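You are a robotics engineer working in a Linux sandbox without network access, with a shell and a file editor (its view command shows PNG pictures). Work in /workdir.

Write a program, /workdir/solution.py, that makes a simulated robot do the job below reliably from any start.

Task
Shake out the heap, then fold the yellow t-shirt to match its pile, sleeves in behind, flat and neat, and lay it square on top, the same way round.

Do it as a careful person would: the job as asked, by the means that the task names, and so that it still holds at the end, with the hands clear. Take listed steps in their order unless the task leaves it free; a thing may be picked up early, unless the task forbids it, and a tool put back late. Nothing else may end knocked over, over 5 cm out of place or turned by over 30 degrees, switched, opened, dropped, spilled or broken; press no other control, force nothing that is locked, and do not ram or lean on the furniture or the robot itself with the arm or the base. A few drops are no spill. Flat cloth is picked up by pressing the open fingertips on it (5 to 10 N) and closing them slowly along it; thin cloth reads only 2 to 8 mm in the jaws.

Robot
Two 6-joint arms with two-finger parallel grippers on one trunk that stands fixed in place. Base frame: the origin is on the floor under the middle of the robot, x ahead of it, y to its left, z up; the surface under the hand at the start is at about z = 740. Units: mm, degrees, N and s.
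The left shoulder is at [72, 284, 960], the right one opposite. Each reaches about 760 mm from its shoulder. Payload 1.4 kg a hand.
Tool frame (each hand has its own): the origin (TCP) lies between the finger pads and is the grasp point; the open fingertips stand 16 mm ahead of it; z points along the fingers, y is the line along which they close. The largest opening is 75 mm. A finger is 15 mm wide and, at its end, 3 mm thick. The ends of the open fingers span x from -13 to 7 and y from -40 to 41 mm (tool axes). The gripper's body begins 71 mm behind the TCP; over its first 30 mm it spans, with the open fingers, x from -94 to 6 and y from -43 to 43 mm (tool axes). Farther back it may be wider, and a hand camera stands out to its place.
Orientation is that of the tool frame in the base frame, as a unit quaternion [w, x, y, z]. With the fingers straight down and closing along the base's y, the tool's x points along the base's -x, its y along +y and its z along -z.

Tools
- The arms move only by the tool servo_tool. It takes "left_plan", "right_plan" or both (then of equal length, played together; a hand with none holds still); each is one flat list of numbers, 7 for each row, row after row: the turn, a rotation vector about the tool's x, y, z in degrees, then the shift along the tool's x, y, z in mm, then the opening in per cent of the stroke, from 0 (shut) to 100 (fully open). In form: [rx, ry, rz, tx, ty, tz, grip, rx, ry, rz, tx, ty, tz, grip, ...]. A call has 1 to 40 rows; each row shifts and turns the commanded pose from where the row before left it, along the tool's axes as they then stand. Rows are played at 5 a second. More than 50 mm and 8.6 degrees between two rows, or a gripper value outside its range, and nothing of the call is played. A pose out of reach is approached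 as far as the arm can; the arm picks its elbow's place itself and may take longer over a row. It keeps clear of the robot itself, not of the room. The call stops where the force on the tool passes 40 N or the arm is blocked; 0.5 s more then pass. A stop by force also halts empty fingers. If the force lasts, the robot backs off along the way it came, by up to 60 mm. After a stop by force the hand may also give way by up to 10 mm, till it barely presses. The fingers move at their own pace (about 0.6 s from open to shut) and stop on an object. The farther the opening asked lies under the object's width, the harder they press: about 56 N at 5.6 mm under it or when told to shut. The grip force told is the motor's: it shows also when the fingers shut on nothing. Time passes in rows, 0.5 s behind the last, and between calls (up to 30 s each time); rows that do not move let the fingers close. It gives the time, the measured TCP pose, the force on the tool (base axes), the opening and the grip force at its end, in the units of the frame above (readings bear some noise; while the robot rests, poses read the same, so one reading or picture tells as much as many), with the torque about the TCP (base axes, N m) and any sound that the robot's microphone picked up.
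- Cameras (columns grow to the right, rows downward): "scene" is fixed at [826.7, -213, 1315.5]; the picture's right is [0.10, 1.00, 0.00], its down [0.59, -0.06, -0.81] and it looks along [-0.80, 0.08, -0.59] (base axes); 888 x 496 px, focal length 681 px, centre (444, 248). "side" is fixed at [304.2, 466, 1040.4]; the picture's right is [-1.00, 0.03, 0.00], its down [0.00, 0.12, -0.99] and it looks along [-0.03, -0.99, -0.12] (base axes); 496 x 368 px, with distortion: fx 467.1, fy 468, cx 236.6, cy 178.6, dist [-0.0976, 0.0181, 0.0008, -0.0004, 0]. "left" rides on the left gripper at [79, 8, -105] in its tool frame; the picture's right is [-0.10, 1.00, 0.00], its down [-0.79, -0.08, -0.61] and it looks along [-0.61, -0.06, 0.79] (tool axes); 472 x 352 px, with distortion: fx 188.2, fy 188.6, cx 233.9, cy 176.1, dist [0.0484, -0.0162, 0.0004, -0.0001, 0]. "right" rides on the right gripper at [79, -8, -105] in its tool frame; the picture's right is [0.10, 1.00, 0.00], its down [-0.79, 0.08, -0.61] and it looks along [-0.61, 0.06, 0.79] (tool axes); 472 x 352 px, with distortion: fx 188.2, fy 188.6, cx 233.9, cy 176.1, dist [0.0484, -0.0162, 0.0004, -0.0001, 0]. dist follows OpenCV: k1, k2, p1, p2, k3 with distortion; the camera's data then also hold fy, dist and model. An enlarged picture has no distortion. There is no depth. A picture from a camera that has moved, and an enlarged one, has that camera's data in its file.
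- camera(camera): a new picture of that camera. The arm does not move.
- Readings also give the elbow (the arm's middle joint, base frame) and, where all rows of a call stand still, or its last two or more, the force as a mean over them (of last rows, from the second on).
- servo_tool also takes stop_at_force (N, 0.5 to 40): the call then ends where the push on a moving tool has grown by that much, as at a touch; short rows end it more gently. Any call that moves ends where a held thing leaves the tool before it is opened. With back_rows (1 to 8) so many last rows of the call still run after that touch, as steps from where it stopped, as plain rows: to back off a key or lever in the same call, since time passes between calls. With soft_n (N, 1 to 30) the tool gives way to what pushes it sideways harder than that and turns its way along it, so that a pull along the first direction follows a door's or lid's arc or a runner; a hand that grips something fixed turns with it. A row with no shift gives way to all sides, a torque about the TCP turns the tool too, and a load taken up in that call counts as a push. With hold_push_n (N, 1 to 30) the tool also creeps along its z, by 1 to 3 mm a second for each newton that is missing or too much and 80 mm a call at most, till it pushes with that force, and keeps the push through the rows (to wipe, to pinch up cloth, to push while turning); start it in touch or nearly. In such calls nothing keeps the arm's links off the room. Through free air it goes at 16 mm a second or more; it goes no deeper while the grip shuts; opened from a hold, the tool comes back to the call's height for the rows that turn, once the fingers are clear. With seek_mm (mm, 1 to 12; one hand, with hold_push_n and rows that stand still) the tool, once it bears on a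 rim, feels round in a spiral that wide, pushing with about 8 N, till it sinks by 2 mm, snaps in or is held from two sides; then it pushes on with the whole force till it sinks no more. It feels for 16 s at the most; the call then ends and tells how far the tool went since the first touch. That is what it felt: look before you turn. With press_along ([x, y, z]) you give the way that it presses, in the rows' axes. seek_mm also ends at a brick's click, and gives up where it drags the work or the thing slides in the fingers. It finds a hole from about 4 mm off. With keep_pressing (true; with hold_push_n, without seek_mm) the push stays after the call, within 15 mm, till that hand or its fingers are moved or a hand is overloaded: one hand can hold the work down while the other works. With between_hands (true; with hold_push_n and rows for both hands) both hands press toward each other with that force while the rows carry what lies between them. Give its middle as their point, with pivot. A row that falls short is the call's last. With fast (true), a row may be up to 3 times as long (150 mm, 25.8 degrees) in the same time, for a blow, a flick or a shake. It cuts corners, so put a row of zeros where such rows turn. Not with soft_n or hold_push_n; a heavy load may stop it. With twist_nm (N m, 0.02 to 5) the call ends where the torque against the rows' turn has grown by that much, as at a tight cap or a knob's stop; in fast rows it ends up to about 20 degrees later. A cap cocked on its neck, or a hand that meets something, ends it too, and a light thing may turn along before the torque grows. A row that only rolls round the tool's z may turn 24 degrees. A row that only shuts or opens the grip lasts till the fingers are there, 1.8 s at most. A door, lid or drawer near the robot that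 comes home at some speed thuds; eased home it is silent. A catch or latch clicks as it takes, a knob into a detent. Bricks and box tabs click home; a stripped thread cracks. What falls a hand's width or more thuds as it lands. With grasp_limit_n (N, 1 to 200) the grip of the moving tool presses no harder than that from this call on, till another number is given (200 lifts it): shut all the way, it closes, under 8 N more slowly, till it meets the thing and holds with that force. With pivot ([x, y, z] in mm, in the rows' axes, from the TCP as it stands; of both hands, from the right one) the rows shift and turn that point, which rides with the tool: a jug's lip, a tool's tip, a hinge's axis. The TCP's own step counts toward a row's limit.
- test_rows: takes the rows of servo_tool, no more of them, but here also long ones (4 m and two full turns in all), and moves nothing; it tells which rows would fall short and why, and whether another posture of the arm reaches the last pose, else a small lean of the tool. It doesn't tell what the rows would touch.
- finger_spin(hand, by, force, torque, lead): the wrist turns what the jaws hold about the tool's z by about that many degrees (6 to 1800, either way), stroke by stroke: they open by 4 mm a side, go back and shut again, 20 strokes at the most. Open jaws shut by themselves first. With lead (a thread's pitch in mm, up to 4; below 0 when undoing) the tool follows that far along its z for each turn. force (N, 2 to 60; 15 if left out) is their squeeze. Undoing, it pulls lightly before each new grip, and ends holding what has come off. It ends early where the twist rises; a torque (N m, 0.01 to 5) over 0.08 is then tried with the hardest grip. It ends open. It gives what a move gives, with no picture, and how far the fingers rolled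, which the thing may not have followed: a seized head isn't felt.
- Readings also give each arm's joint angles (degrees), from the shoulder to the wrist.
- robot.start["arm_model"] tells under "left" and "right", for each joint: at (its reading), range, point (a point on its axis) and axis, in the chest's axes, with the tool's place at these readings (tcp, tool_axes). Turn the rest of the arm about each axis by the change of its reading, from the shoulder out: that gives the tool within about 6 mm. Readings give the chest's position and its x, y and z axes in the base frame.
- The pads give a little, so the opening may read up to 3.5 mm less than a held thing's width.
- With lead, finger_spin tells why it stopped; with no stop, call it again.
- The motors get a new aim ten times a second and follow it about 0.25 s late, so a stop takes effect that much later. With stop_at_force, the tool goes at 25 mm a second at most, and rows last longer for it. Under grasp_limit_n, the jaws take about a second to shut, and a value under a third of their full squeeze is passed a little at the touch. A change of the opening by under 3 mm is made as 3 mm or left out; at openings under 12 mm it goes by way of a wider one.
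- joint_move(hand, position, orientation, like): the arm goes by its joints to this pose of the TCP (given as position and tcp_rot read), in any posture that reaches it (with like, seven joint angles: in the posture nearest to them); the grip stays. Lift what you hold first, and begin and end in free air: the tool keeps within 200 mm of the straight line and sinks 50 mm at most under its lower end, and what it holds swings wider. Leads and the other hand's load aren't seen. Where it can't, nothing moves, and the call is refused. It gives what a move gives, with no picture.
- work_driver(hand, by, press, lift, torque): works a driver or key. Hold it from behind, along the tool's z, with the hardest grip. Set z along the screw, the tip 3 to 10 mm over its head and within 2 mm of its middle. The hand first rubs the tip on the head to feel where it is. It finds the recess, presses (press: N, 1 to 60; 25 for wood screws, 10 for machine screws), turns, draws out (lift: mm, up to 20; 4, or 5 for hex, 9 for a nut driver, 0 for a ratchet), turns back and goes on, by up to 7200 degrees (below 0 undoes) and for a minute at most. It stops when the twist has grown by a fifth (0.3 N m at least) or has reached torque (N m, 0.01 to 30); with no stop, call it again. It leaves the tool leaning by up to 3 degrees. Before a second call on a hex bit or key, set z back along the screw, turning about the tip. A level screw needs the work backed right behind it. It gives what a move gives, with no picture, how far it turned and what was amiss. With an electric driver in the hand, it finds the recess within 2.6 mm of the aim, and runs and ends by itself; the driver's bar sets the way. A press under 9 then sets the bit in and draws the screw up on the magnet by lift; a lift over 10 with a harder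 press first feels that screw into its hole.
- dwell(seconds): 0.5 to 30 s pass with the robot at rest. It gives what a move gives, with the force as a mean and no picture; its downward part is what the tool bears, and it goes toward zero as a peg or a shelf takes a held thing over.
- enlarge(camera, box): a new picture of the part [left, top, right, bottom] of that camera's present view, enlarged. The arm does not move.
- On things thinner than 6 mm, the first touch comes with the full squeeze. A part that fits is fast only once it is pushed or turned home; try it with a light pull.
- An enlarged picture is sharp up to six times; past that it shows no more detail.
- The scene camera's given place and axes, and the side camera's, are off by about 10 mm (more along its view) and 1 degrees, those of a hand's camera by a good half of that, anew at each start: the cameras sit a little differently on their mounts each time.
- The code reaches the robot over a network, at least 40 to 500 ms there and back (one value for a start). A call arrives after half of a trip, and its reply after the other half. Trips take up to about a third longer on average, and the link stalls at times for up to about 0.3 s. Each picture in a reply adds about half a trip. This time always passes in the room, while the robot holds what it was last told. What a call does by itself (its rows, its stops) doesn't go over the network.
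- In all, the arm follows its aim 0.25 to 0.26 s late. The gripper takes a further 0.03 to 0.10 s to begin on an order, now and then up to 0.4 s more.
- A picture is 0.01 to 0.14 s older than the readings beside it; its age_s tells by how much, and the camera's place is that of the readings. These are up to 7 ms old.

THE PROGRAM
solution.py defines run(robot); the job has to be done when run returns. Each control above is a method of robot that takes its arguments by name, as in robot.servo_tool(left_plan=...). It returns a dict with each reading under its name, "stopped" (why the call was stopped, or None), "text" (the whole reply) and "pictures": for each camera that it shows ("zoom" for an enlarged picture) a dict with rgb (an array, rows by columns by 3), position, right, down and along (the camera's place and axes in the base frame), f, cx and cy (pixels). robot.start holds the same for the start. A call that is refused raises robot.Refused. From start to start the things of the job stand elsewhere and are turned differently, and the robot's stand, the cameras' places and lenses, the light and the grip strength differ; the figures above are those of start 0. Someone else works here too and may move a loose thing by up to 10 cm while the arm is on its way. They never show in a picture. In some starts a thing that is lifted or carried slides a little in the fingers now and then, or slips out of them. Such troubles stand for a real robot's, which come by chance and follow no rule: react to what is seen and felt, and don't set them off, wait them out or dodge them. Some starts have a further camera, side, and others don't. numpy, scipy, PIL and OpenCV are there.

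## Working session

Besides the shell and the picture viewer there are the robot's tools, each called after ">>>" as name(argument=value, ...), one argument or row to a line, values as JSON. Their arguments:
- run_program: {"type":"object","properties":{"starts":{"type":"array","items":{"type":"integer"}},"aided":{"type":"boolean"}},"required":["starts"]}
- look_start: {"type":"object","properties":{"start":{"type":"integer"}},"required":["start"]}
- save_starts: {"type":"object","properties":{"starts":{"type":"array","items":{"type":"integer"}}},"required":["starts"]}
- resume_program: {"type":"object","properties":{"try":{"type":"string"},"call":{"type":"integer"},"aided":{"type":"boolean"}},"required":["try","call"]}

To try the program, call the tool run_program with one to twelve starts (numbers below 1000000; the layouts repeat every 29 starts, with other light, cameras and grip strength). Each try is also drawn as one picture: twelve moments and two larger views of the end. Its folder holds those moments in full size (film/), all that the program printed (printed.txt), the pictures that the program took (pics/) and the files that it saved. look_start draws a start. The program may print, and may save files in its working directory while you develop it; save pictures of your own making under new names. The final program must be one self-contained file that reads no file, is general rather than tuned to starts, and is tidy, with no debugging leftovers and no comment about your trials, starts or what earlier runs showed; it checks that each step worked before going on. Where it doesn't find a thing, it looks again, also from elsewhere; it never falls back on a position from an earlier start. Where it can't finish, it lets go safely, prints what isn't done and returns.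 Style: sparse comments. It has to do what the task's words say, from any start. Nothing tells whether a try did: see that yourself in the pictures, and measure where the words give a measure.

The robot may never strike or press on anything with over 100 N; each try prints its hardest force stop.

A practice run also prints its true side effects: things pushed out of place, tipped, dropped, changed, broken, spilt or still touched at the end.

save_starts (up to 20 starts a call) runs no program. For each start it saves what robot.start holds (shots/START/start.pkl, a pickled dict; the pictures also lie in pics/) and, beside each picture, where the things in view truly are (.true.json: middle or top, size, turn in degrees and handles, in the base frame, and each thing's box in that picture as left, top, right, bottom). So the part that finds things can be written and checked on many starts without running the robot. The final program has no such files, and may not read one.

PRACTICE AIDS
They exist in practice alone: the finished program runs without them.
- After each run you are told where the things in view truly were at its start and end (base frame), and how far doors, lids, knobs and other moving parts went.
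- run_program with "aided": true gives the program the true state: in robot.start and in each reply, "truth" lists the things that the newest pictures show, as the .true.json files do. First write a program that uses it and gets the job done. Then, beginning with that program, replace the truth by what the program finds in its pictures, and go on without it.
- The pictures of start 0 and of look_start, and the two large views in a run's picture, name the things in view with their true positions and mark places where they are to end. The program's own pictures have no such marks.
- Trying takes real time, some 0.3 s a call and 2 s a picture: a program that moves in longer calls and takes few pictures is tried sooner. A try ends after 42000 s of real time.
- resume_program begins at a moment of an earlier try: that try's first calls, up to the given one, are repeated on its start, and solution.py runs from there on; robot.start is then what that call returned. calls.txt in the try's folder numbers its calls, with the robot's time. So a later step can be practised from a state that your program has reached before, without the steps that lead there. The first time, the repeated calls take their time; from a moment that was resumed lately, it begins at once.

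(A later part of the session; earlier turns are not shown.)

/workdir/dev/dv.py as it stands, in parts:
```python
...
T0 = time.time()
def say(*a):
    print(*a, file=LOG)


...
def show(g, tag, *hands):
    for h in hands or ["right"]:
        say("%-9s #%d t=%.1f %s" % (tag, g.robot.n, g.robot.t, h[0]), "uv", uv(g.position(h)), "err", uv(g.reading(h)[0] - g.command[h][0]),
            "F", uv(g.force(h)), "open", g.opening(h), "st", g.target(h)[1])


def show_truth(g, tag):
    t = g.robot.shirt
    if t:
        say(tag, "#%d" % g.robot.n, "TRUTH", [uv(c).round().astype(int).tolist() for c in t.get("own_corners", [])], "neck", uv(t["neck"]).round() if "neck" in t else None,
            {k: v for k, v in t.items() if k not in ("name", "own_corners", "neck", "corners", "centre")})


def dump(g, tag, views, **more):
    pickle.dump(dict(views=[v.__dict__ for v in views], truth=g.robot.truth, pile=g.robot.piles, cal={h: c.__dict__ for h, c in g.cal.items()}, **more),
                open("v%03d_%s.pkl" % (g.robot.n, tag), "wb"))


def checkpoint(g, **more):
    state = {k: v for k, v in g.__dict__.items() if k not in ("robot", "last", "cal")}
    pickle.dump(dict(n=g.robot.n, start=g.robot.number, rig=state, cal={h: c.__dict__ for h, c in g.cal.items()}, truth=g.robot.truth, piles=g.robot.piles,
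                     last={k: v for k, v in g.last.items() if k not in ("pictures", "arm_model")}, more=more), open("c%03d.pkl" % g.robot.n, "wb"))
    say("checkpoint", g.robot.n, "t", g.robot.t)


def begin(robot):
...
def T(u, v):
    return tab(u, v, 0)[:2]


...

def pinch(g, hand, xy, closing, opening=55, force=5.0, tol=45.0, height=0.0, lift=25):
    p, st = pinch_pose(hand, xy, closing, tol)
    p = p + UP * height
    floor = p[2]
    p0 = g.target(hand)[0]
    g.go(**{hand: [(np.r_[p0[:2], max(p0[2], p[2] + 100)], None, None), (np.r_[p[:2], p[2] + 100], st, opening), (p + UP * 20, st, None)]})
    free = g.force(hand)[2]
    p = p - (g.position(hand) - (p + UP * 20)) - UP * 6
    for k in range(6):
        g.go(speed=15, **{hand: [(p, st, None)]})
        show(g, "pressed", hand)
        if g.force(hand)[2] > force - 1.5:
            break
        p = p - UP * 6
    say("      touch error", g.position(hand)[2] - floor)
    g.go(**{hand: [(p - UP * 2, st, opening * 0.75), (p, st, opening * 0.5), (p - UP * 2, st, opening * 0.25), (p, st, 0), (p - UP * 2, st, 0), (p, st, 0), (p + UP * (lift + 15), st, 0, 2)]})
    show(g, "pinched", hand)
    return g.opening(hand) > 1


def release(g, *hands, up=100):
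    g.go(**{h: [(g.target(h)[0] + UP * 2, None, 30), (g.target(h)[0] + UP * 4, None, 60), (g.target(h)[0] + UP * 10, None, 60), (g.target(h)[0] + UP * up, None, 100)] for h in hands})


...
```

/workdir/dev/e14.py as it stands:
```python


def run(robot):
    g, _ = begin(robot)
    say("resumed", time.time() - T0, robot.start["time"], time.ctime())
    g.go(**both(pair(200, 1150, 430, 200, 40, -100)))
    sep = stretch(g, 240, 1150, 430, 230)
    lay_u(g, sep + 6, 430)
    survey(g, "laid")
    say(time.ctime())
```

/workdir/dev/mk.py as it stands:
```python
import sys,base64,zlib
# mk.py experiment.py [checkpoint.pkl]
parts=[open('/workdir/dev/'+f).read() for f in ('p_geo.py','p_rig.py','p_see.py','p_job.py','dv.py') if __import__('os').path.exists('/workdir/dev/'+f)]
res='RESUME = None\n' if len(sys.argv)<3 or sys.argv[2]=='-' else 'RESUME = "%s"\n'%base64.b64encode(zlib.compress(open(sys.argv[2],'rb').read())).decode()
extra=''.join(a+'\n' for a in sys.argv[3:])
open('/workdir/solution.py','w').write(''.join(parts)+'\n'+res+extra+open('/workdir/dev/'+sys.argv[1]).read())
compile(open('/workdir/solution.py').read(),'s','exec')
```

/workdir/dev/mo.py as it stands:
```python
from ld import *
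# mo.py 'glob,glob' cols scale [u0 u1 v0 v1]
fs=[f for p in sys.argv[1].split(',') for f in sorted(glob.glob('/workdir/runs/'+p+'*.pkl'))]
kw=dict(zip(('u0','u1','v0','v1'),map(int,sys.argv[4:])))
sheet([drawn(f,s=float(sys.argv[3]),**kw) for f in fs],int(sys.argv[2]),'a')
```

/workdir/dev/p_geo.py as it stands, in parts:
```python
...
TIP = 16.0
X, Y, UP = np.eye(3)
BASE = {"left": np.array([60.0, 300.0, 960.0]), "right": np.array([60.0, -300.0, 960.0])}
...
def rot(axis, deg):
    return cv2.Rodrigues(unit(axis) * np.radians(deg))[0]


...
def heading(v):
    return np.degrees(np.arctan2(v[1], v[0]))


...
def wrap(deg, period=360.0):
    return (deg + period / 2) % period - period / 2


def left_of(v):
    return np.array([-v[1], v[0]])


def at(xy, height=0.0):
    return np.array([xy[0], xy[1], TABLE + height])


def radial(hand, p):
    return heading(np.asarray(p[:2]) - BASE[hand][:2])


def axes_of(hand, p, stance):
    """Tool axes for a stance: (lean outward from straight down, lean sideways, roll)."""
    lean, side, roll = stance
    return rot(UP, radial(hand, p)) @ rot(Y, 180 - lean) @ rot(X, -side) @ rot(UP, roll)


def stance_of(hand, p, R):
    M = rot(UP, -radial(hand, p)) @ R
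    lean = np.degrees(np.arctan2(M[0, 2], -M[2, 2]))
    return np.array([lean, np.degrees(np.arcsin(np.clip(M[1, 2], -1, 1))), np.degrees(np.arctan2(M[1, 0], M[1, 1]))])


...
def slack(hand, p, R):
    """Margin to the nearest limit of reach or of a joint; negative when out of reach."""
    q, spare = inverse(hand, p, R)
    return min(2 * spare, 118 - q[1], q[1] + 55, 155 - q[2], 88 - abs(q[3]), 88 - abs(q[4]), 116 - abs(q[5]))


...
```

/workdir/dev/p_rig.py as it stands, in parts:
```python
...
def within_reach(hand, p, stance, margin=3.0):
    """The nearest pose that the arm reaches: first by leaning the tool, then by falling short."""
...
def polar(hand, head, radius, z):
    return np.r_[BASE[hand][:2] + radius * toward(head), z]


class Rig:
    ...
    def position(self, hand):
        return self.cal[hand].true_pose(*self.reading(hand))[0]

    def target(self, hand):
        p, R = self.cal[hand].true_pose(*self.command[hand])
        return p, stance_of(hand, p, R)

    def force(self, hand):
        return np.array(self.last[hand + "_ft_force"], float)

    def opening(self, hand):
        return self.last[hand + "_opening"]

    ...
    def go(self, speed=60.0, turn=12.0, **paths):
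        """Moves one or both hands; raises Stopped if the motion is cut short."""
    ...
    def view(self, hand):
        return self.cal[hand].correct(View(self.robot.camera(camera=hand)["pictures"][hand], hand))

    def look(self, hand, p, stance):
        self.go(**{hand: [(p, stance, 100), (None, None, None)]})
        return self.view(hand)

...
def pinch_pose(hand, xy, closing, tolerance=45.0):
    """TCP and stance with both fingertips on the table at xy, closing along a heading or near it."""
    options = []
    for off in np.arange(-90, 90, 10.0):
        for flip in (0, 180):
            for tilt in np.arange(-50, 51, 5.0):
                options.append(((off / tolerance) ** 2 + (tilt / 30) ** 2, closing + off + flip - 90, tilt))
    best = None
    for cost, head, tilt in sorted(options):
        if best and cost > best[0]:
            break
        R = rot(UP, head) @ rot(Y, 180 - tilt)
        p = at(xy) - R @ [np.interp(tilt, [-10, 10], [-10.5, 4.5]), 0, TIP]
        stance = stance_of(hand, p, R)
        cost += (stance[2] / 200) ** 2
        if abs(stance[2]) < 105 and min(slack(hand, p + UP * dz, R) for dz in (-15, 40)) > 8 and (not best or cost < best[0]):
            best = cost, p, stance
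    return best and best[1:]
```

```bash
cd /workdir/dev; sed -i 's/return min(2 \* spare, 118/return min(0.7 * spare, 118/; ' p_geo.py; sed -i 's/for dz in (-15, 40)) > 8/for dz in (-25, 40)) > 3/' p_rig.py; python3 mk.py e14.py ../runs/013_start0/c111.pkl; python3 fake.py 0 | tail -3
```

```text
start 0 time 175.10000000000008
```

>>> resume_program(
  try="013_start0",
  call=111,
  aided=true,
)

```text
start 0: the program ran to its end; ended at 175 s after 16 calls; force stops 0; side effects: none; picture: runs/014_start0/film.png
truly, at the start (base frame, mm): yellow t-shirt middle [401.0, -243.0, 773.0], its own corners (two of the hem, then the upper outer ends) [[326.0, -189.0, 750.0], [365.0, -263.0, 741.0], [410.0, -346.0, 745.0], [432.0, -153.0, 741.0]], the middle of its top edge [488.0, -274.0, 745.0], 21% lying open; steel pot middle [198.0, -467.0, 768.0], turned 135.0 degrees; brass sieve middle [136.0, -508.0, 764.0], turned 135.0 degrees; splash ring middle [98.0, -567.0, 747.0], turned 135.0 degrees; washer lid middle [19.0, -589.0, 750.0], turned 135.0 degrees; wooden caddy middle [251.0, -675.0, 756.0], turned -135.0 degrees
truly, at the end (base frame, mm): yellow t-shirt middle [500.0, -343.0, 746.0], its own corners (two of the hem, then the upper outer ends) [[305.0, -356.0, 764.0], [483.0, -540.0, 763.0], [721.0, -415.0, 746.0], [426.0, -265.0, 741.0]], the middle of its top edge [607.0, -207.0, 742.0], 81% lying open; folded yellow t-shirt middle [786.0, -120.0, 770.0], turned -136.0 degrees; folded yellow t-shirt middle [785.0, -112.0, 750.0], turned -138.0 degrees
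truly, parts that move: door turns from 0 (shut) to 100 (open) degrees: 0 at the start, 0 to 0 on the way, 0 at the end; door lever turns from 0 (shut) to 40 (open) degrees: -0 at the start, -0 to -0 on the way, -0 at the end
```

```bash
cd /workdir/runs; cut -c1-200 014_start0/log.txt; cat 014_start0/printed.txt | tail -5; cd ../dev; python3 mo.py '014_start0/*laid' 1 1.0
```

```text
resumed 191.5765700340271 152.7 Sat Jan  2 17:22:09 2027
   stretch 230 227.70543501306872 [3.  2.5 2.3]
   stretch 280 264.72983404103275 [-0.5  1.6 -3.3]
   stretch 330 288.2457939314429 [ 2.7 14.1 -1.4]
laid      #117 t=163.1 l uv [-48.9 438.9 783.2] err [ 1.5  8.4 15.5] F [0.3 1.6 0.5] open 2.7 st [46.5 -0.  -0. ]
laid      #117 t=163.1 r uv [-51.  709.7 776.1] err [-1.  -1.1  8.1] F [ 1.3 -1.7  0.8] open 4.2 st [-0.1 -0.  -0. ]
laid #127 TRUTH [[-36, 467, 764], [-40, 723, 763], [216, 803, 746], [114, 489, 741]] neck [283. 576. 742.] {'top_z': 768.0, 'lies_open': 0.81}
checkpoint 127 t 174.3
Sat Jan  2 17:24:30 2027
```

View /workdir/v/a.jpg

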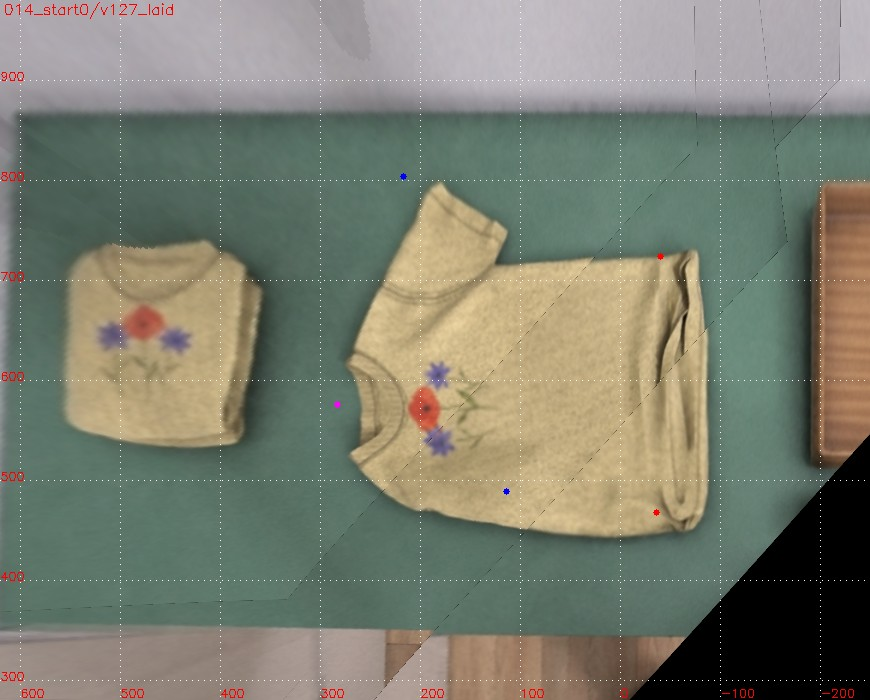

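```bash
cd /workdir/dev; python3 - <<'E'
s=open('dv.py').read()
a=s.index('def pinch(g'); b=s.index('def release(')
s=s[:a]+'''def pinch(g, hand, xy, closing, opening=55, force=5.0, tol=45.0, height=0.0, lift=0):
    p, st = pinch_pose(hand, xy, closing, tol)
    p = p + UP * height
    floor = p[2]
    p0 = g.target(hand)[0]
    g.go(**{hand: [(np.r_[p0[:2], max(p0[2], p[2] + 80)], None, None), (np.r_[p[:2], p[2] + 80], st, opening), (p + UP * 20, st, None)]})
    p = p - (g.position(hand) - (p + UP * 20))
    hover = p + UP * 5
    p = p - UP * 9
    for k in range(5):
        z = g.position(hand)[2]
        g.go(speed=16, **{hand: [(p, st, None)]})
        if g.force(hand)[2] > force - 1.5 or z - g.position(hand)[2] < 1.5:
            break
        p = p - UP * 7
    show(g, "pressed", hand)
    say("      touch error", round(g.position(hand)[2] - floor, 1), "steps", k + 1)
    g.go(**{hand: [(p - UP * 2, st, opening * 0.66), (p, st, opening * 0.33), (p - UP * 2, st, 0), (p, st, 0), (p - UP * 2, st, 0), (p, st, 0), (hover + UP * lift, st, 0)]})
    show(g, "pinched", hand)
    return g.opening(hand) > 1


def peek(g, tag, xy, head=None):
    r = np.linalg.norm(xy - BASE["right"][:2])
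    head = radial("right", xy)
    views = []
    for back, z, lean in ((60, 1010, 0), (170, 1050, 18)):
        g.look("right", polar("right", head, max(r - back, 150), z), (lean, 0, 0))
        views.append(g.view("right"))
    dump(g, tag, views)
    show_truth(g, tag)
    checkpoint(g)


def carry(g, hand, points, R_end, speed=35):
    """Moves the fingertips through points (x, y, height), turning the tool evenly to R_end."""
    p0, st0 = g.target(hand)
    st1 = stance_of(hand, points[-1], R_end)
    path = []
    for k, q in enumerate(points):
        st = st0 + (st1 - st0) * min(1, (k + 1) / (len(points) - 1))
        q = at(q[:2], q[2])
        for _ in range(2):
            p, st = within_reach(hand, q - axes_of(hand, q, st) @ [-3, 0, TIP - 4], st)
        path.append((p, st, None))
    g.go(speed=speed, turn=14, **{hand: path})


def fold_over(g, grip, normal, origin, across, opening=40, tilt=30, short=8, rise=0.75, end=12, tol=35):
    """grip: where; normal: outward normal of the edge there; the fold line passes origin; across points over it."""
    if not pinch(g, "right", grip, heading(normal), opening=opening, tol=tol):
        say("MISSED")
    d = (origin - grip) @ across
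    p, st = g.target("right")
    R0 = axes_of("right", p, st)
    edge = left_of(normal)
    turn = wrap(heading(edge - 2 * (edge @ across) * across) - heading(edge), 180)
    turn = np.clip(turn, st[2] - 105, st[2] + 105)
    R1 = rot(np.r_[left_of(across), 0], tilt) @ rot(UP, heading(R0[:2, 1]) + turn - 90) @ rot(Y, 180)
    pts = [np.r_[grip + across * (d - short / 2) * (1 - np.cos(a)), end + max(0, rise * d - end) * np.sin(a)] for a in np.radians([50, 90, 130, 160, 180])]
    carry(g, "right", pts, R1)
    show(g, "folded")
    p = g.target("right")[0]
    a3 = np.r_[across, 0]
    g.go(right=[(p + a3 * 2, None, 20), (p + a3 * 5, None, 35), (p + a3 * 12 + UP * 8, None, 40), (p + a3 * 40 + UP * 60, None, 40)])


'''+s[b:]
open('dv.py','w').write(s)
E
cat > e15.py <<'E'


def run(robot):
    g, _ = begin(robot)
    say("resumed", time.time() - T0, robot.start["time"], time.ctime())
    fold_over(g, T(153, 765), T(-0.6, 0.8), T(100, 667), T(0, -1))
    peek(g, "sleeve", T(100, 620))
    fold_over(g, T(-35, 714), T(0, 1), T(-35, 655), T(0, -1), opening=35)
    peek(g, "hem", T(50, 620))
    fold_over(g, T(-35, 456), T(0, -1), T(-35, 512), T(0, 1), opening=35)
    peek(g, "hem2", T(50, 580))
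    say(time.ctime())
E
python3 mk.py e15.py ../runs/014_start0/c127.pkl; python3 fake.py 0 | tail -3; grep "folded\|pinched" /tmp/fake/log.txt | cut -c1-150
```

```text
start 0 time 213.30000000000004
pinched   #133 t=181.5 r uv [149.7 762.6 761.1] err [-2.1 -1.6 -0.3] F [0. 0. 0.] open 3 st [ 28.3  10.3 -18.4]
folded    #134 t=183.9 r uv [149.  571.  762.7] err [-1.3 -1.5 -0.5] F [0. 0. 0.] open 3 st [ 22.1 -20.7 -86.1]
pinched   #145 t=195.1 r uv [-38. 714. 761.] err [-1.9 -2.2 -0.6] F [0. 0. 0.] open 3 st [ -0.1  -0.  -74. ]
folded    #146 t=197.1 r uv [-39.6 595.6 761.6] err [-1.5 -2.2 -0.8] F [0. 0. 0.] open 3 st [ 28.3 -10.4 -71.7]
pinched   #156 t=206.9 r uv [-38. 456. 761.] err [-0.9 -2.2 -0.9] F [0. 0. 0.] open 3 st [ -0.1  -0.  -56.8]
folded    #157 t=208.5 r uv [-39.4 563.5 761.7] err [-1.3 -2.2 -0.8] F [0. 0. 0.] open 3 st [-27.9  11.6 -69. ]
```

>>> resume_program(
  try="014_start0",
  call=127,
  aided=true,
)

```text
start 0: the program ran to its end; ended at 217 s after 36 calls; force stops 0; side effects: none; picture: runs/015_start0/film.png
truly, at the start (base frame, mm): yellow t-shirt middle [401.0, -243.0, 773.0], its own corners (two of the hem, then the upper outer ends) [[326.0, -189.0, 750.0], [365.0, -263.0, 741.0], [410.0, -346.0, 745.0], [432.0, -153.0, 741.0]], the middle of its top edge [488.0, -274.0, 745.0], 21% lying open; steel pot middle [198.0, -467.0, 768.0], turned 135.0 degrees; brass sieve middle [136.0, -508.0, 764.0], turned 135.0 degrees; splash ring middle [98.0, -567.0, 747.0], turned 135.0 degrees; washer lid middle [19.0, -589.0, 750.0], turned 135.0 degrees; wooden caddy middle [251.0, -675.0, 756.0], turned -135.0 degrees
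truly, at the end (base frame, mm): yellow t-shirt middle [489.0, -334.0, 751.0], its own corners (two of the hem, then the upper outer ends) [[405.0, -426.0, 773.0], [398.0, -462.0, 746.0], [562.0, -259.0, 754.0], [427.0, -265.0, 741.0]], the middle of its top edge [616.0, -217.0, 742.0], 52% lying open; steel pot middle [198.0, -467.0, 768.0], turned 135.0 degrees; door middle [475.0, 546.0, 999.0], turned to 0.0 degrees (shut 0.0, open 100.0); brass sieve middle [136.0, -508.0, 764.0], turned 135.0 degrees; splash ring middle [98.0, -567.0, 747.0], turned 135.0 degrees
truly, parts that move: door turns from 0 (shut) to 100 (open) degrees: 0 at the start, 0 to 0 on the way, 0 at the end; door lever turns from 0 (shut) to 40 (open) degrees: -0 at the start, -0 to -0 on the way, -0 at the end
```

```bash
cd /workdir/runs; cut -c1-200 015_start0/log.txt; cat 015_start0/printed.txt | tail -5; cd ../dev; python3 mo.py '015_start0/v' 3 0.9 -150 330 400 850
```

```text
resumed 138.50428891181946 174.5 Sat Jan  2 17:29:01 2027
pressed   #131 t=179.4 r uv [154.5 772.  754.4] err [ 2.6  6.6 19.3] F [-1.6 -2.1  3.5] open 30.3 st [ 28.3  10.3 -18.4]
      touch error -1.7 steps 3
pinched   #132 t=181.4 r uv [151.4 765.8 757.6] err [-0.   1.1 -6.3] F [-0.7 -0.7  0.9] open 3.6 st [ 28.3  10.3 -18.4]
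folded    #133 t=183.9 r uv [153.9 575.1 767.1] err [3.4 2.6 4.2] F [-0.6 -0.1  0.7] open 3.3 st [ 22.1 -20.7 -86. ]
sleeve #140 TRUTH [[-30, 471, 764], [-28, 723, 761], [218, 582, 754], [115, 490, 741]] neck [282. 589. 742.] {'top_z': 782.0, 'lies_open': 0.61}
checkpoint 140 t 189.7
pressed   #143 t=194.5 r uv [-36.6 717.2 752.2] err [ 0.8  9.  14.5] F [-0.2 -0.4  4.3] open 26.1 st [ -0.1  -0.  -74. ]
      touch error -3.8 steps 2
pinched   #144 t=196.6 r uv [-39.9 711.6 754.4] err [-2.3  3.9 -4.8] F [ 0.1 -0.7  0.2] open 2.4 st [ -0.1  -0.  -74. ]
folded    #145 t=198.6 r uv [-36.6 604.2 766.5] err [1.3 6.4 4.7] F [0.7 0.6 0.4] open 2.1 st [ 28.3 -10.4 -71.8]
hem #152 TRUTH [[-25, 461, 764], [-45, 605, 746], [214, 581, 754], [115, 490, 741]] neck [282. 589. 742.] {'top_z': 782.0, 'lies_open': 0.59}
checkpoint 152 t 204.1
pressed   #154 t=207.7 r uv [-38.3 457.5 755.7] err [-2.2  3.6  7.2] F [-0.4 -1.8 12.3] open 26.4 st [ -0.1  -0.  -56.8]
      touch error -0.3 steps 1
pinched   #155 t=209.7 r uv [-39.5 455.6 759.1] err [-3.3  1.8 -3.8] F [0.  1.  0.2] open 3.0 st [ -0.1  -0.  -56.8]
folded    #156 t=211.4 r uv [-38.7 569.9 763.7] err [-0.6  4.1  1.5] F [-0.4 -1.2  1.3] open 3.0 st [-27.9  11.6 -69.7]
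hem2 #163 TRUTH [[-15, 588, 773], [-45, 608, 746], [214, 581, 754], [115, 489, 741]] neck [282. 589. 742.] {'top_z': 785.0, 'lies_open': 0.52}
checkpoint 163 t 216.9
Sat Jan  2 17:31:52 2027
```

View /workdir/v/a.jpg

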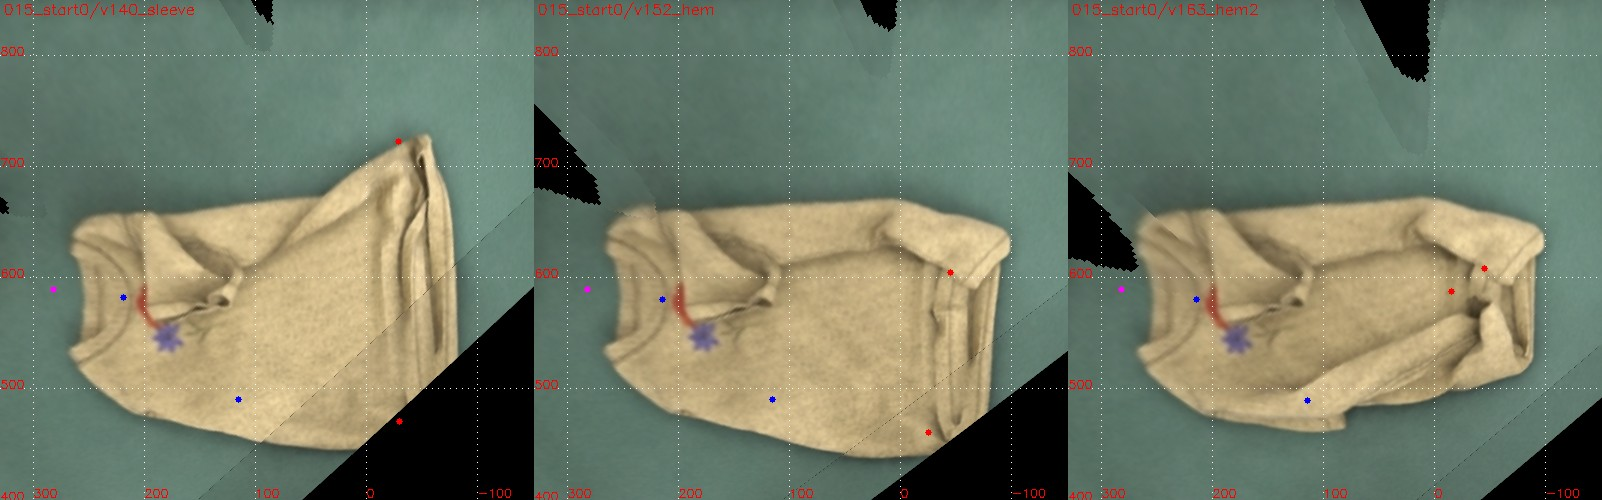

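```bash
cd /workdir/dev; ls; wc -l *.py; cat p_geo.py
```

```text
M10.pkl
M13.pkl
M19.pkl
M21.pkl
M27.pkl
M28.pkl
MM10.pkl
MM13.pkl
MM19.pkl
MM21.pkl
MM27.pkl
MM28.pkl
X10.pkl
X19.pkl
X21.pkl
ba.py
ba2.py
dv.py
e1.py
e10.py
e11.py
e12.py
e14.py
e15.py
e2.py
e3.py
e4.py
e5.py
fake.py
kin.py
ld.py
lib0.py
mk.py
mo.py
p_geo.py
p_rig.py
sh.py
t.py
t_cal.py
t_cal2.py
t_guard.py
t_view.py
vis.py
   64 ba.py
   38 ba2.py
  235 dv.py
   26 e1.py
   90 e10.py
   22 e11.py
   35 e12.py
   10 e14.py
   12 e15.py
   40 e2.py
   22 e3.py
   52 e4.py
   43 e5.py
   49 fake.py
   22 kin.py
   48 ld.py
  173 lib0.py
    7 mk.py
    5 mo.py
  284 p_geo.py
  163 p_rig.py
   20 sh.py
    7 t.py
   25 t_cal.py
   28 t_cal2.py
   28 t_guard.py
    5 t_view.py
   29 vis.py
 1582 total
import re

import cv2
import numpy as np
from scipy import ndimage
from scipy.optimize import least_squares, minimize
from scipy.spatial.transform import Rotation

TABLE = 740.0
TIP = 16.0
X, Y, UP = np.eye(3)
BASE = {"left": np.array([60.0, 300.0, 960.0]), "right": np.array([60.0, -300.0, 960.0])}
UPPER, FORE, ELBOW_KINK = 264.0, 252.2, 13.76
LINKS = np.array([[0, 0, UPPER], [-60.0, 0, 245.0], [0, 0, 74.0]])
WRIST_TO_TCP = np.array([44.0, 0.0, 166.4])
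FINGERTIPS = np.array([[4.3, -40.0, TIP], [4.3, 40.0, TIP]])


class Failed(Exception):
    pass


class Stopped(Failed):
    pass


# ---------------------------------------------------------------- geometry

def unit(v):
    v = np.asarray(v, float)
    return v / (np.linalg.norm(v) + 1e-12)


def rot(axis, deg):
    return cv2.Rodrigues(unit(axis) * np.radians(deg))[0]


def rotvec(R):
    return np.degrees(Rotation.from_matrix(R).as_rotvec())


def turned(deg):
    return Rotation.from_rotvec(np.radians(deg)).as_matrix()


def heading(v):
    return np.degrees(np.arctan2(v[1], v[0]))


def toward(deg):
    return np.array([np.cos(np.radians(deg)), np.sin(np.radians(deg))])


def wrap(deg, period=360.0):
    return (deg + period / 2) % period - period / 2


def left_of(v):
    return np.array([-v[1], v[0]])


def at(xy, height=0.0):
    return np.array([xy[0], xy[1], TABLE + height])


def radial(hand, p):
    return heading(np.asarray(p[:2]) - BASE[hand][:2])


def axes_of(hand, p, stance):
    """Tool axes for a stance: (lean outward from straight down, lean sideways, roll)."""
    lean, side, roll = stance
    return rot(UP, radial(hand, p)) @ rot(Y, 180 - lean) @ rot(X, -side) @ rot(UP, roll)


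def stance_of(hand, p, R):
    M = rot(UP, -radial(hand, p)) @ R
    lean = np.degrees(np.arctan2(M[0, 2], -M[2, 2]))
    return np.array([lean, np.degrees(np.arcsin(np.clip(M[1, 2], -1, 1))), np.degrees(np.arctan2(M[1, 0], M[1, 1]))])


def forward(hand, q):
    R = rot(UP, q[0])
    p = BASE[hand] + R @ [20.0, 0, 0]
    for angle, link in zip(q[1:4], LINKS):
        R = R @ rot(Y, angle)
        p = p + R @ link
    R = R @ rot(X, -q[4]) @ rot(UP, q[5])
    return p + R @ WRIST_TO_TCP, R


def inverse(hand, p, R):
    """Joint angles for a pose, and by how many mm the arm could still stretch."""
    w = p - R @ WRIST_TO_TCP - BASE[hand]
    base = heading(w)
    x, _, z = R.T @ rot(UP, base)
    pitch = np.arctan2(z[0], z[2]) % (2 * np.pi)
    r = np.hypot(w[0], w[1]) - 20 - 74 * np.sin(pitch)
    h = w[2] - 74 * np.cos(pitch)
    d = np.hypot(r, h)
    bend = np.arccos(np.clip((d * d - UPPER ** 2 - FORE ** 2) / (2 * UPPER * FORE), -1, 1))
    shoulder = np.arctan2(r, h) - np.arctan2(FORE * np.sin(bend), UPPER + FORE * np.cos(bend))
    elbow = bend + np.radians(ELBOW_KINK)
    x0 = np.array([np.cos(pitch), 0, -np.sin(pitch)])
    roll = np.arctan2(np.cross(x0, x) @ z, x0 @ x)
    rest = np.degrees([shoulder, elbow, pitch - shoulder - elbow, np.arcsin(np.clip(z[1], -1, 1)), roll])
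    return np.r_[base, rest], UPPER + FORE - d


def slack(hand, p, R):
    """Margin to the nearest limit of reach or of a joint; negative when out of reach."""
    q, spare = inverse(hand, p, R)
    return min(0.7 * spare, 118 - q[1], q[1] + 55, 155 - q[2], 88 - abs(q[3]), 88 - abs(q[4]), 116 - abs(q[5]))


# ---------------------------------------------------------------- cameras

def orthonormal(M):
    u, _, vt = np.linalg.svd(M)
    return u @ vt


def nominal_mount(hand):
    s = 1.0 if hand == "left" else -1.0
    axes = np.array([[-0.0995 * s, 0.995, 0.0], [-0.787, -0.079 * s, -0.612], [-0.609, -0.061 * s, 0.791]])
    return np.array([79.0, 7.5 * s, -105.0]), orthonormal(axes.T)


class View:
    def __init__(self, picture, hand):
        self.hand = hand
        self.rgb = np.ascontiguousarray(picture["rgb"])
        self.K = np.array([[picture["f"], 0, picture["cx"]], [0, picture.get("fy", picture["f"]), picture["cy"]], [0, 0, 1.0]])
        self.dist = np.zeros(5) if picture.get("dist") is None else np.asarray(picture["dist"], float)
        self.p = np.asarray(picture["position"], float)
        self.R = orthonormal(np.column_stack([picture["right"], picture["down"], picture["along"]]))
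        place, axes = nominal_mount(hand)
        tool = self.R @ axes.T
        self.q = inverse(hand, self.p - tool @ place, tool)[0]

    def project(self, points):
        c = (np.asarray(points, float) - self.p) @ self.R
        z = np.maximum(c[..., 2], 1e-6)
        x, y = c[..., 0] / z, c[..., 1] / z
        r2 = x * x + y * y
        k1, k2, p1, p2 = self.dist[:4]
        s = 1 + k1 * r2 + k2 * r2 * r2
        u = self.K[0, 0] * (x * s + 2 * p1 * x * y + p2 * (r2 + 2 * x * x)) + self.K[0, 2]
        v = self.K[1, 1] * (y * s + p1 * (r2 + 2 * y * y) + 2 * p2 * x * y) + self.K[1, 2]
        return np.where((r2 < 2.6)[..., None], np.stack([u, v], -1), -1000.0)

    def bearings(self, pixels):
        xy = cv2.undistortPoints(np.asarray(pixels, float).reshape(-1, 1, 2), self.K, self.dist).reshape(-1, 2)
        b = np.column_stack([xy, np.ones(len(xy))])
        return b / np.linalg.norm(b, axis=1, keepdims=True)

    def on_plane(self, pixels, height=0.0):
        rays = self.bearings(pixels) @ self.R.T
        return self.p[:2] + rays[:, :2] * ((TABLE + height - self.p[2]) / np.minimum(rays[:, 2:], -1e-3))


class Calibration:
    """Joint offsets, sag under gravity and the camera's seat, found from the hand's own pictures."""

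    SPREAD = np.r_[1.5, 1.2, 1.2, 1.8, 1.5, 3.5, [7.0] * 3, [0.4] * 3, [0.15] * 4]
    MEAN = np.r_[np.zeros(12), 0.3, -0.05, 0.6, -0.55]

    def __init__(self, hand):
        self.hand = hand
        self.x = self.MEAN.copy()
        self.gripper = None
        self.touches = []
        self.height = np.array([4.5, 1.0])

    def raised(self, p):
        return UP * (self.height @ [1, np.hypot(*(p - BASE[self.hand])[:2]) / 100 - 4])

    def touched(self, p, error):
        """Refines the height from a touch of the table that was off by so much."""
        self.touches.append([1, np.hypot(*(p - BASE[self.hand])[:2]) / 100 - 4, self.raised(p)[2] - error])
        rows = np.vstack([self.touches, [0.5, 0, 0.5 * 4.5], [0, 1.5, 1.5]])
        self.height = np.linalg.lstsq(rows[:, :2], rows[:, 2], rcond=None)[0]

    def error(self, q):
        s, e, w, yaw = np.radians(q[1:5])
        hand = np.sin(s + e + w) * np.cos(yaw)
        fore = np.sin(s + e - 0.24) + 0.4 * hand
        load = np.array([np.sin(s) + 0.7 * fore, fore, hand, -np.cos(s + e + w) * np.sin(yaw)])
        return self.x[:6] + np.r_[0.0, self.x[12:] * load, 0.0]

    def true_pose(self, p, R):
        q = inverse(self.hand, p, R)[0]
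        p, R = forward(self.hand, q + self.error(q))
        return p + self.raised(p), R

    def read_pose(self, p, R):
        q = inverse(self.hand, p - self.raised(p), R)[0]
        return forward(self.hand, q - self.error(q))

    def mount(self):
        place, axes = nominal_mount(self.hand)
        return place + self.x[6:9], turned(self.x[9:12]) @ axes

    def correct(self, view):
        p, R = forward(self.hand, view.q + self.error(view.q))
        place, axes = self.mount()
        view.p, view.R = p + R @ place, R @ axes
        return view


def calibrate(cals, views):
    """Fits both arms at once so that their pictures agree; the right arm's base defines the frame."""
    tips = {}
    for hand, cal in cals.items():
        own = [v for v in views if v.hand == hand]
        cal.gripper = gripper_mask(own)
        tips[hand] = own[0].bearings(fingertips(cal.gripper))
    i, j, a, b = matches(views, cals)

    def residuals(x):
        rest = [x[len(x) // 2] * 50]
        for (hand, cal), part in zip(cals.items(), np.split(x, 2)):
            cal.x = part
            place, axes = cal.mount()
            rest += [*np.cross(FINGERTIPS - place, tips[hand] @ axes.T).ravel() * 3, *(part - cal.MEAN) / cal.SPREAD * 3]
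        for v in views:
            cals[v.hand].correct(v)
        P, R = np.array([v.p for v in views]), np.array([v.R for v in views])
        ra, rb = np.einsum("nij,nj->ni", R[i], a), np.einsum("nij,nj->ni", R[j], b)
        na, nb = np.cross(P[i] - P[j], ra), np.cross(P[i] - P[j], rb)
        return 190 * np.sum(na * rb, 1) / np.sqrt(np.sum(na * na + nb * nb, 1) + 1), rest

    x = np.tile(Calibration.MEAN, 2)
    for scale in (4.0, 1.5, 0.7):
        def robust(x):
            off, rest = residuals(x)
            return np.r_[np.sign(off) * scale * np.sqrt(np.log1p((off / scale) ** 2)), rest]
        x = least_squares(robust, x, x_scale=np.tile(Calibration.SPREAD, 2), max_nfev=8).x
    return np.percentile(np.abs(residuals(x)[0]), 40)


def gripper_mask(views):
    """The hand's own parts: dark and unchanged through all the views."""
    stack = np.array([cv2.GaussianBlur(v.rgb, (3, 3), 0) for v in views]).astype(np.float32)
    stack /= np.percentile(stack, 90)
    dark = np.percentile(stack.max(3), 75, axis=0)
    level = cv2.threshold((np.clip(dark, 0, 1) * 255).astype(np.uint8), 0, 1, cv2.THRESH_OTSU)[1]
    labels, _ = ndimage.label(level == 0)
    h, w = labels.shape
    return ndimage.binary_fill_holes(labels == np.bincount(labels[-h // 5:, w // 3:-w // 3].ravel())[1:].argmax() + 1)


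def fingertips(gripper):
    top = np.where(gripper.any(0), gripper.argmax(0), len(gripper))
    middle = int(np.mean(np.nonzero(top < top.min() + 60)))
    tips = []
    for side in (np.arange(middle), np.arange(middle, len(top))):
        row = top[side].min()
        tips.append([side[top[side] <= row + 2].mean(), row - 0.5])
    return np.array(tips)


def matches(views, cals):
    free = {h: (~ndimage.binary_dilation(c.gripper, iterations=4)).astype(np.uint8) for h, c in cals.items()}
    sift = cv2.SIFT_create(1200, contrastThreshold=0.008)
    found = []
    for v in views:
        points, d = sift.detectAndCompute(cv2.cvtColor(v.rgb, cv2.COLOR_RGB2GRAY), free[v.hand])
        found.append((v.bearings(np.array([k.pt for k in points]) - 0.25), np.sqrt(d / d.sum(1, keepdims=True))))
    pairs = []
    for i, (bi, di) in enumerate(found):
        for j, (bj, dj) in enumerate(found[:i]):
            m = np.array([(a.queryIdx, a.trainIdx) for a, b in cv2.BFMatcher().knnMatch(di, dj, k=2) if a.distance < 0.78 * b.distance])
            if len(m) < 12:
                continue
            a, b = bi[m[:, 0]], bj[m[:, 1]]
            _, good = cv2.findEssentialMat(a[:, :2] / a[:, 2:], b[:, :2] / b[:, 2:], np.eye(3), cv2.RANSAC, 0.999, 1 / 190)
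            if good is not None and good.sum() >= 10:
                keep = np.nonzero(good.ravel())[0]
                keep = keep[::1 + len(keep) // 50]
                pairs += [(i, j, a[k], b[k]) for k in keep]
    if len(pairs) < 100:
        raise Failed("too few landmarks to calibrate the hand camera")
    return [np.array(column) for column in zip(*pairs)]
```

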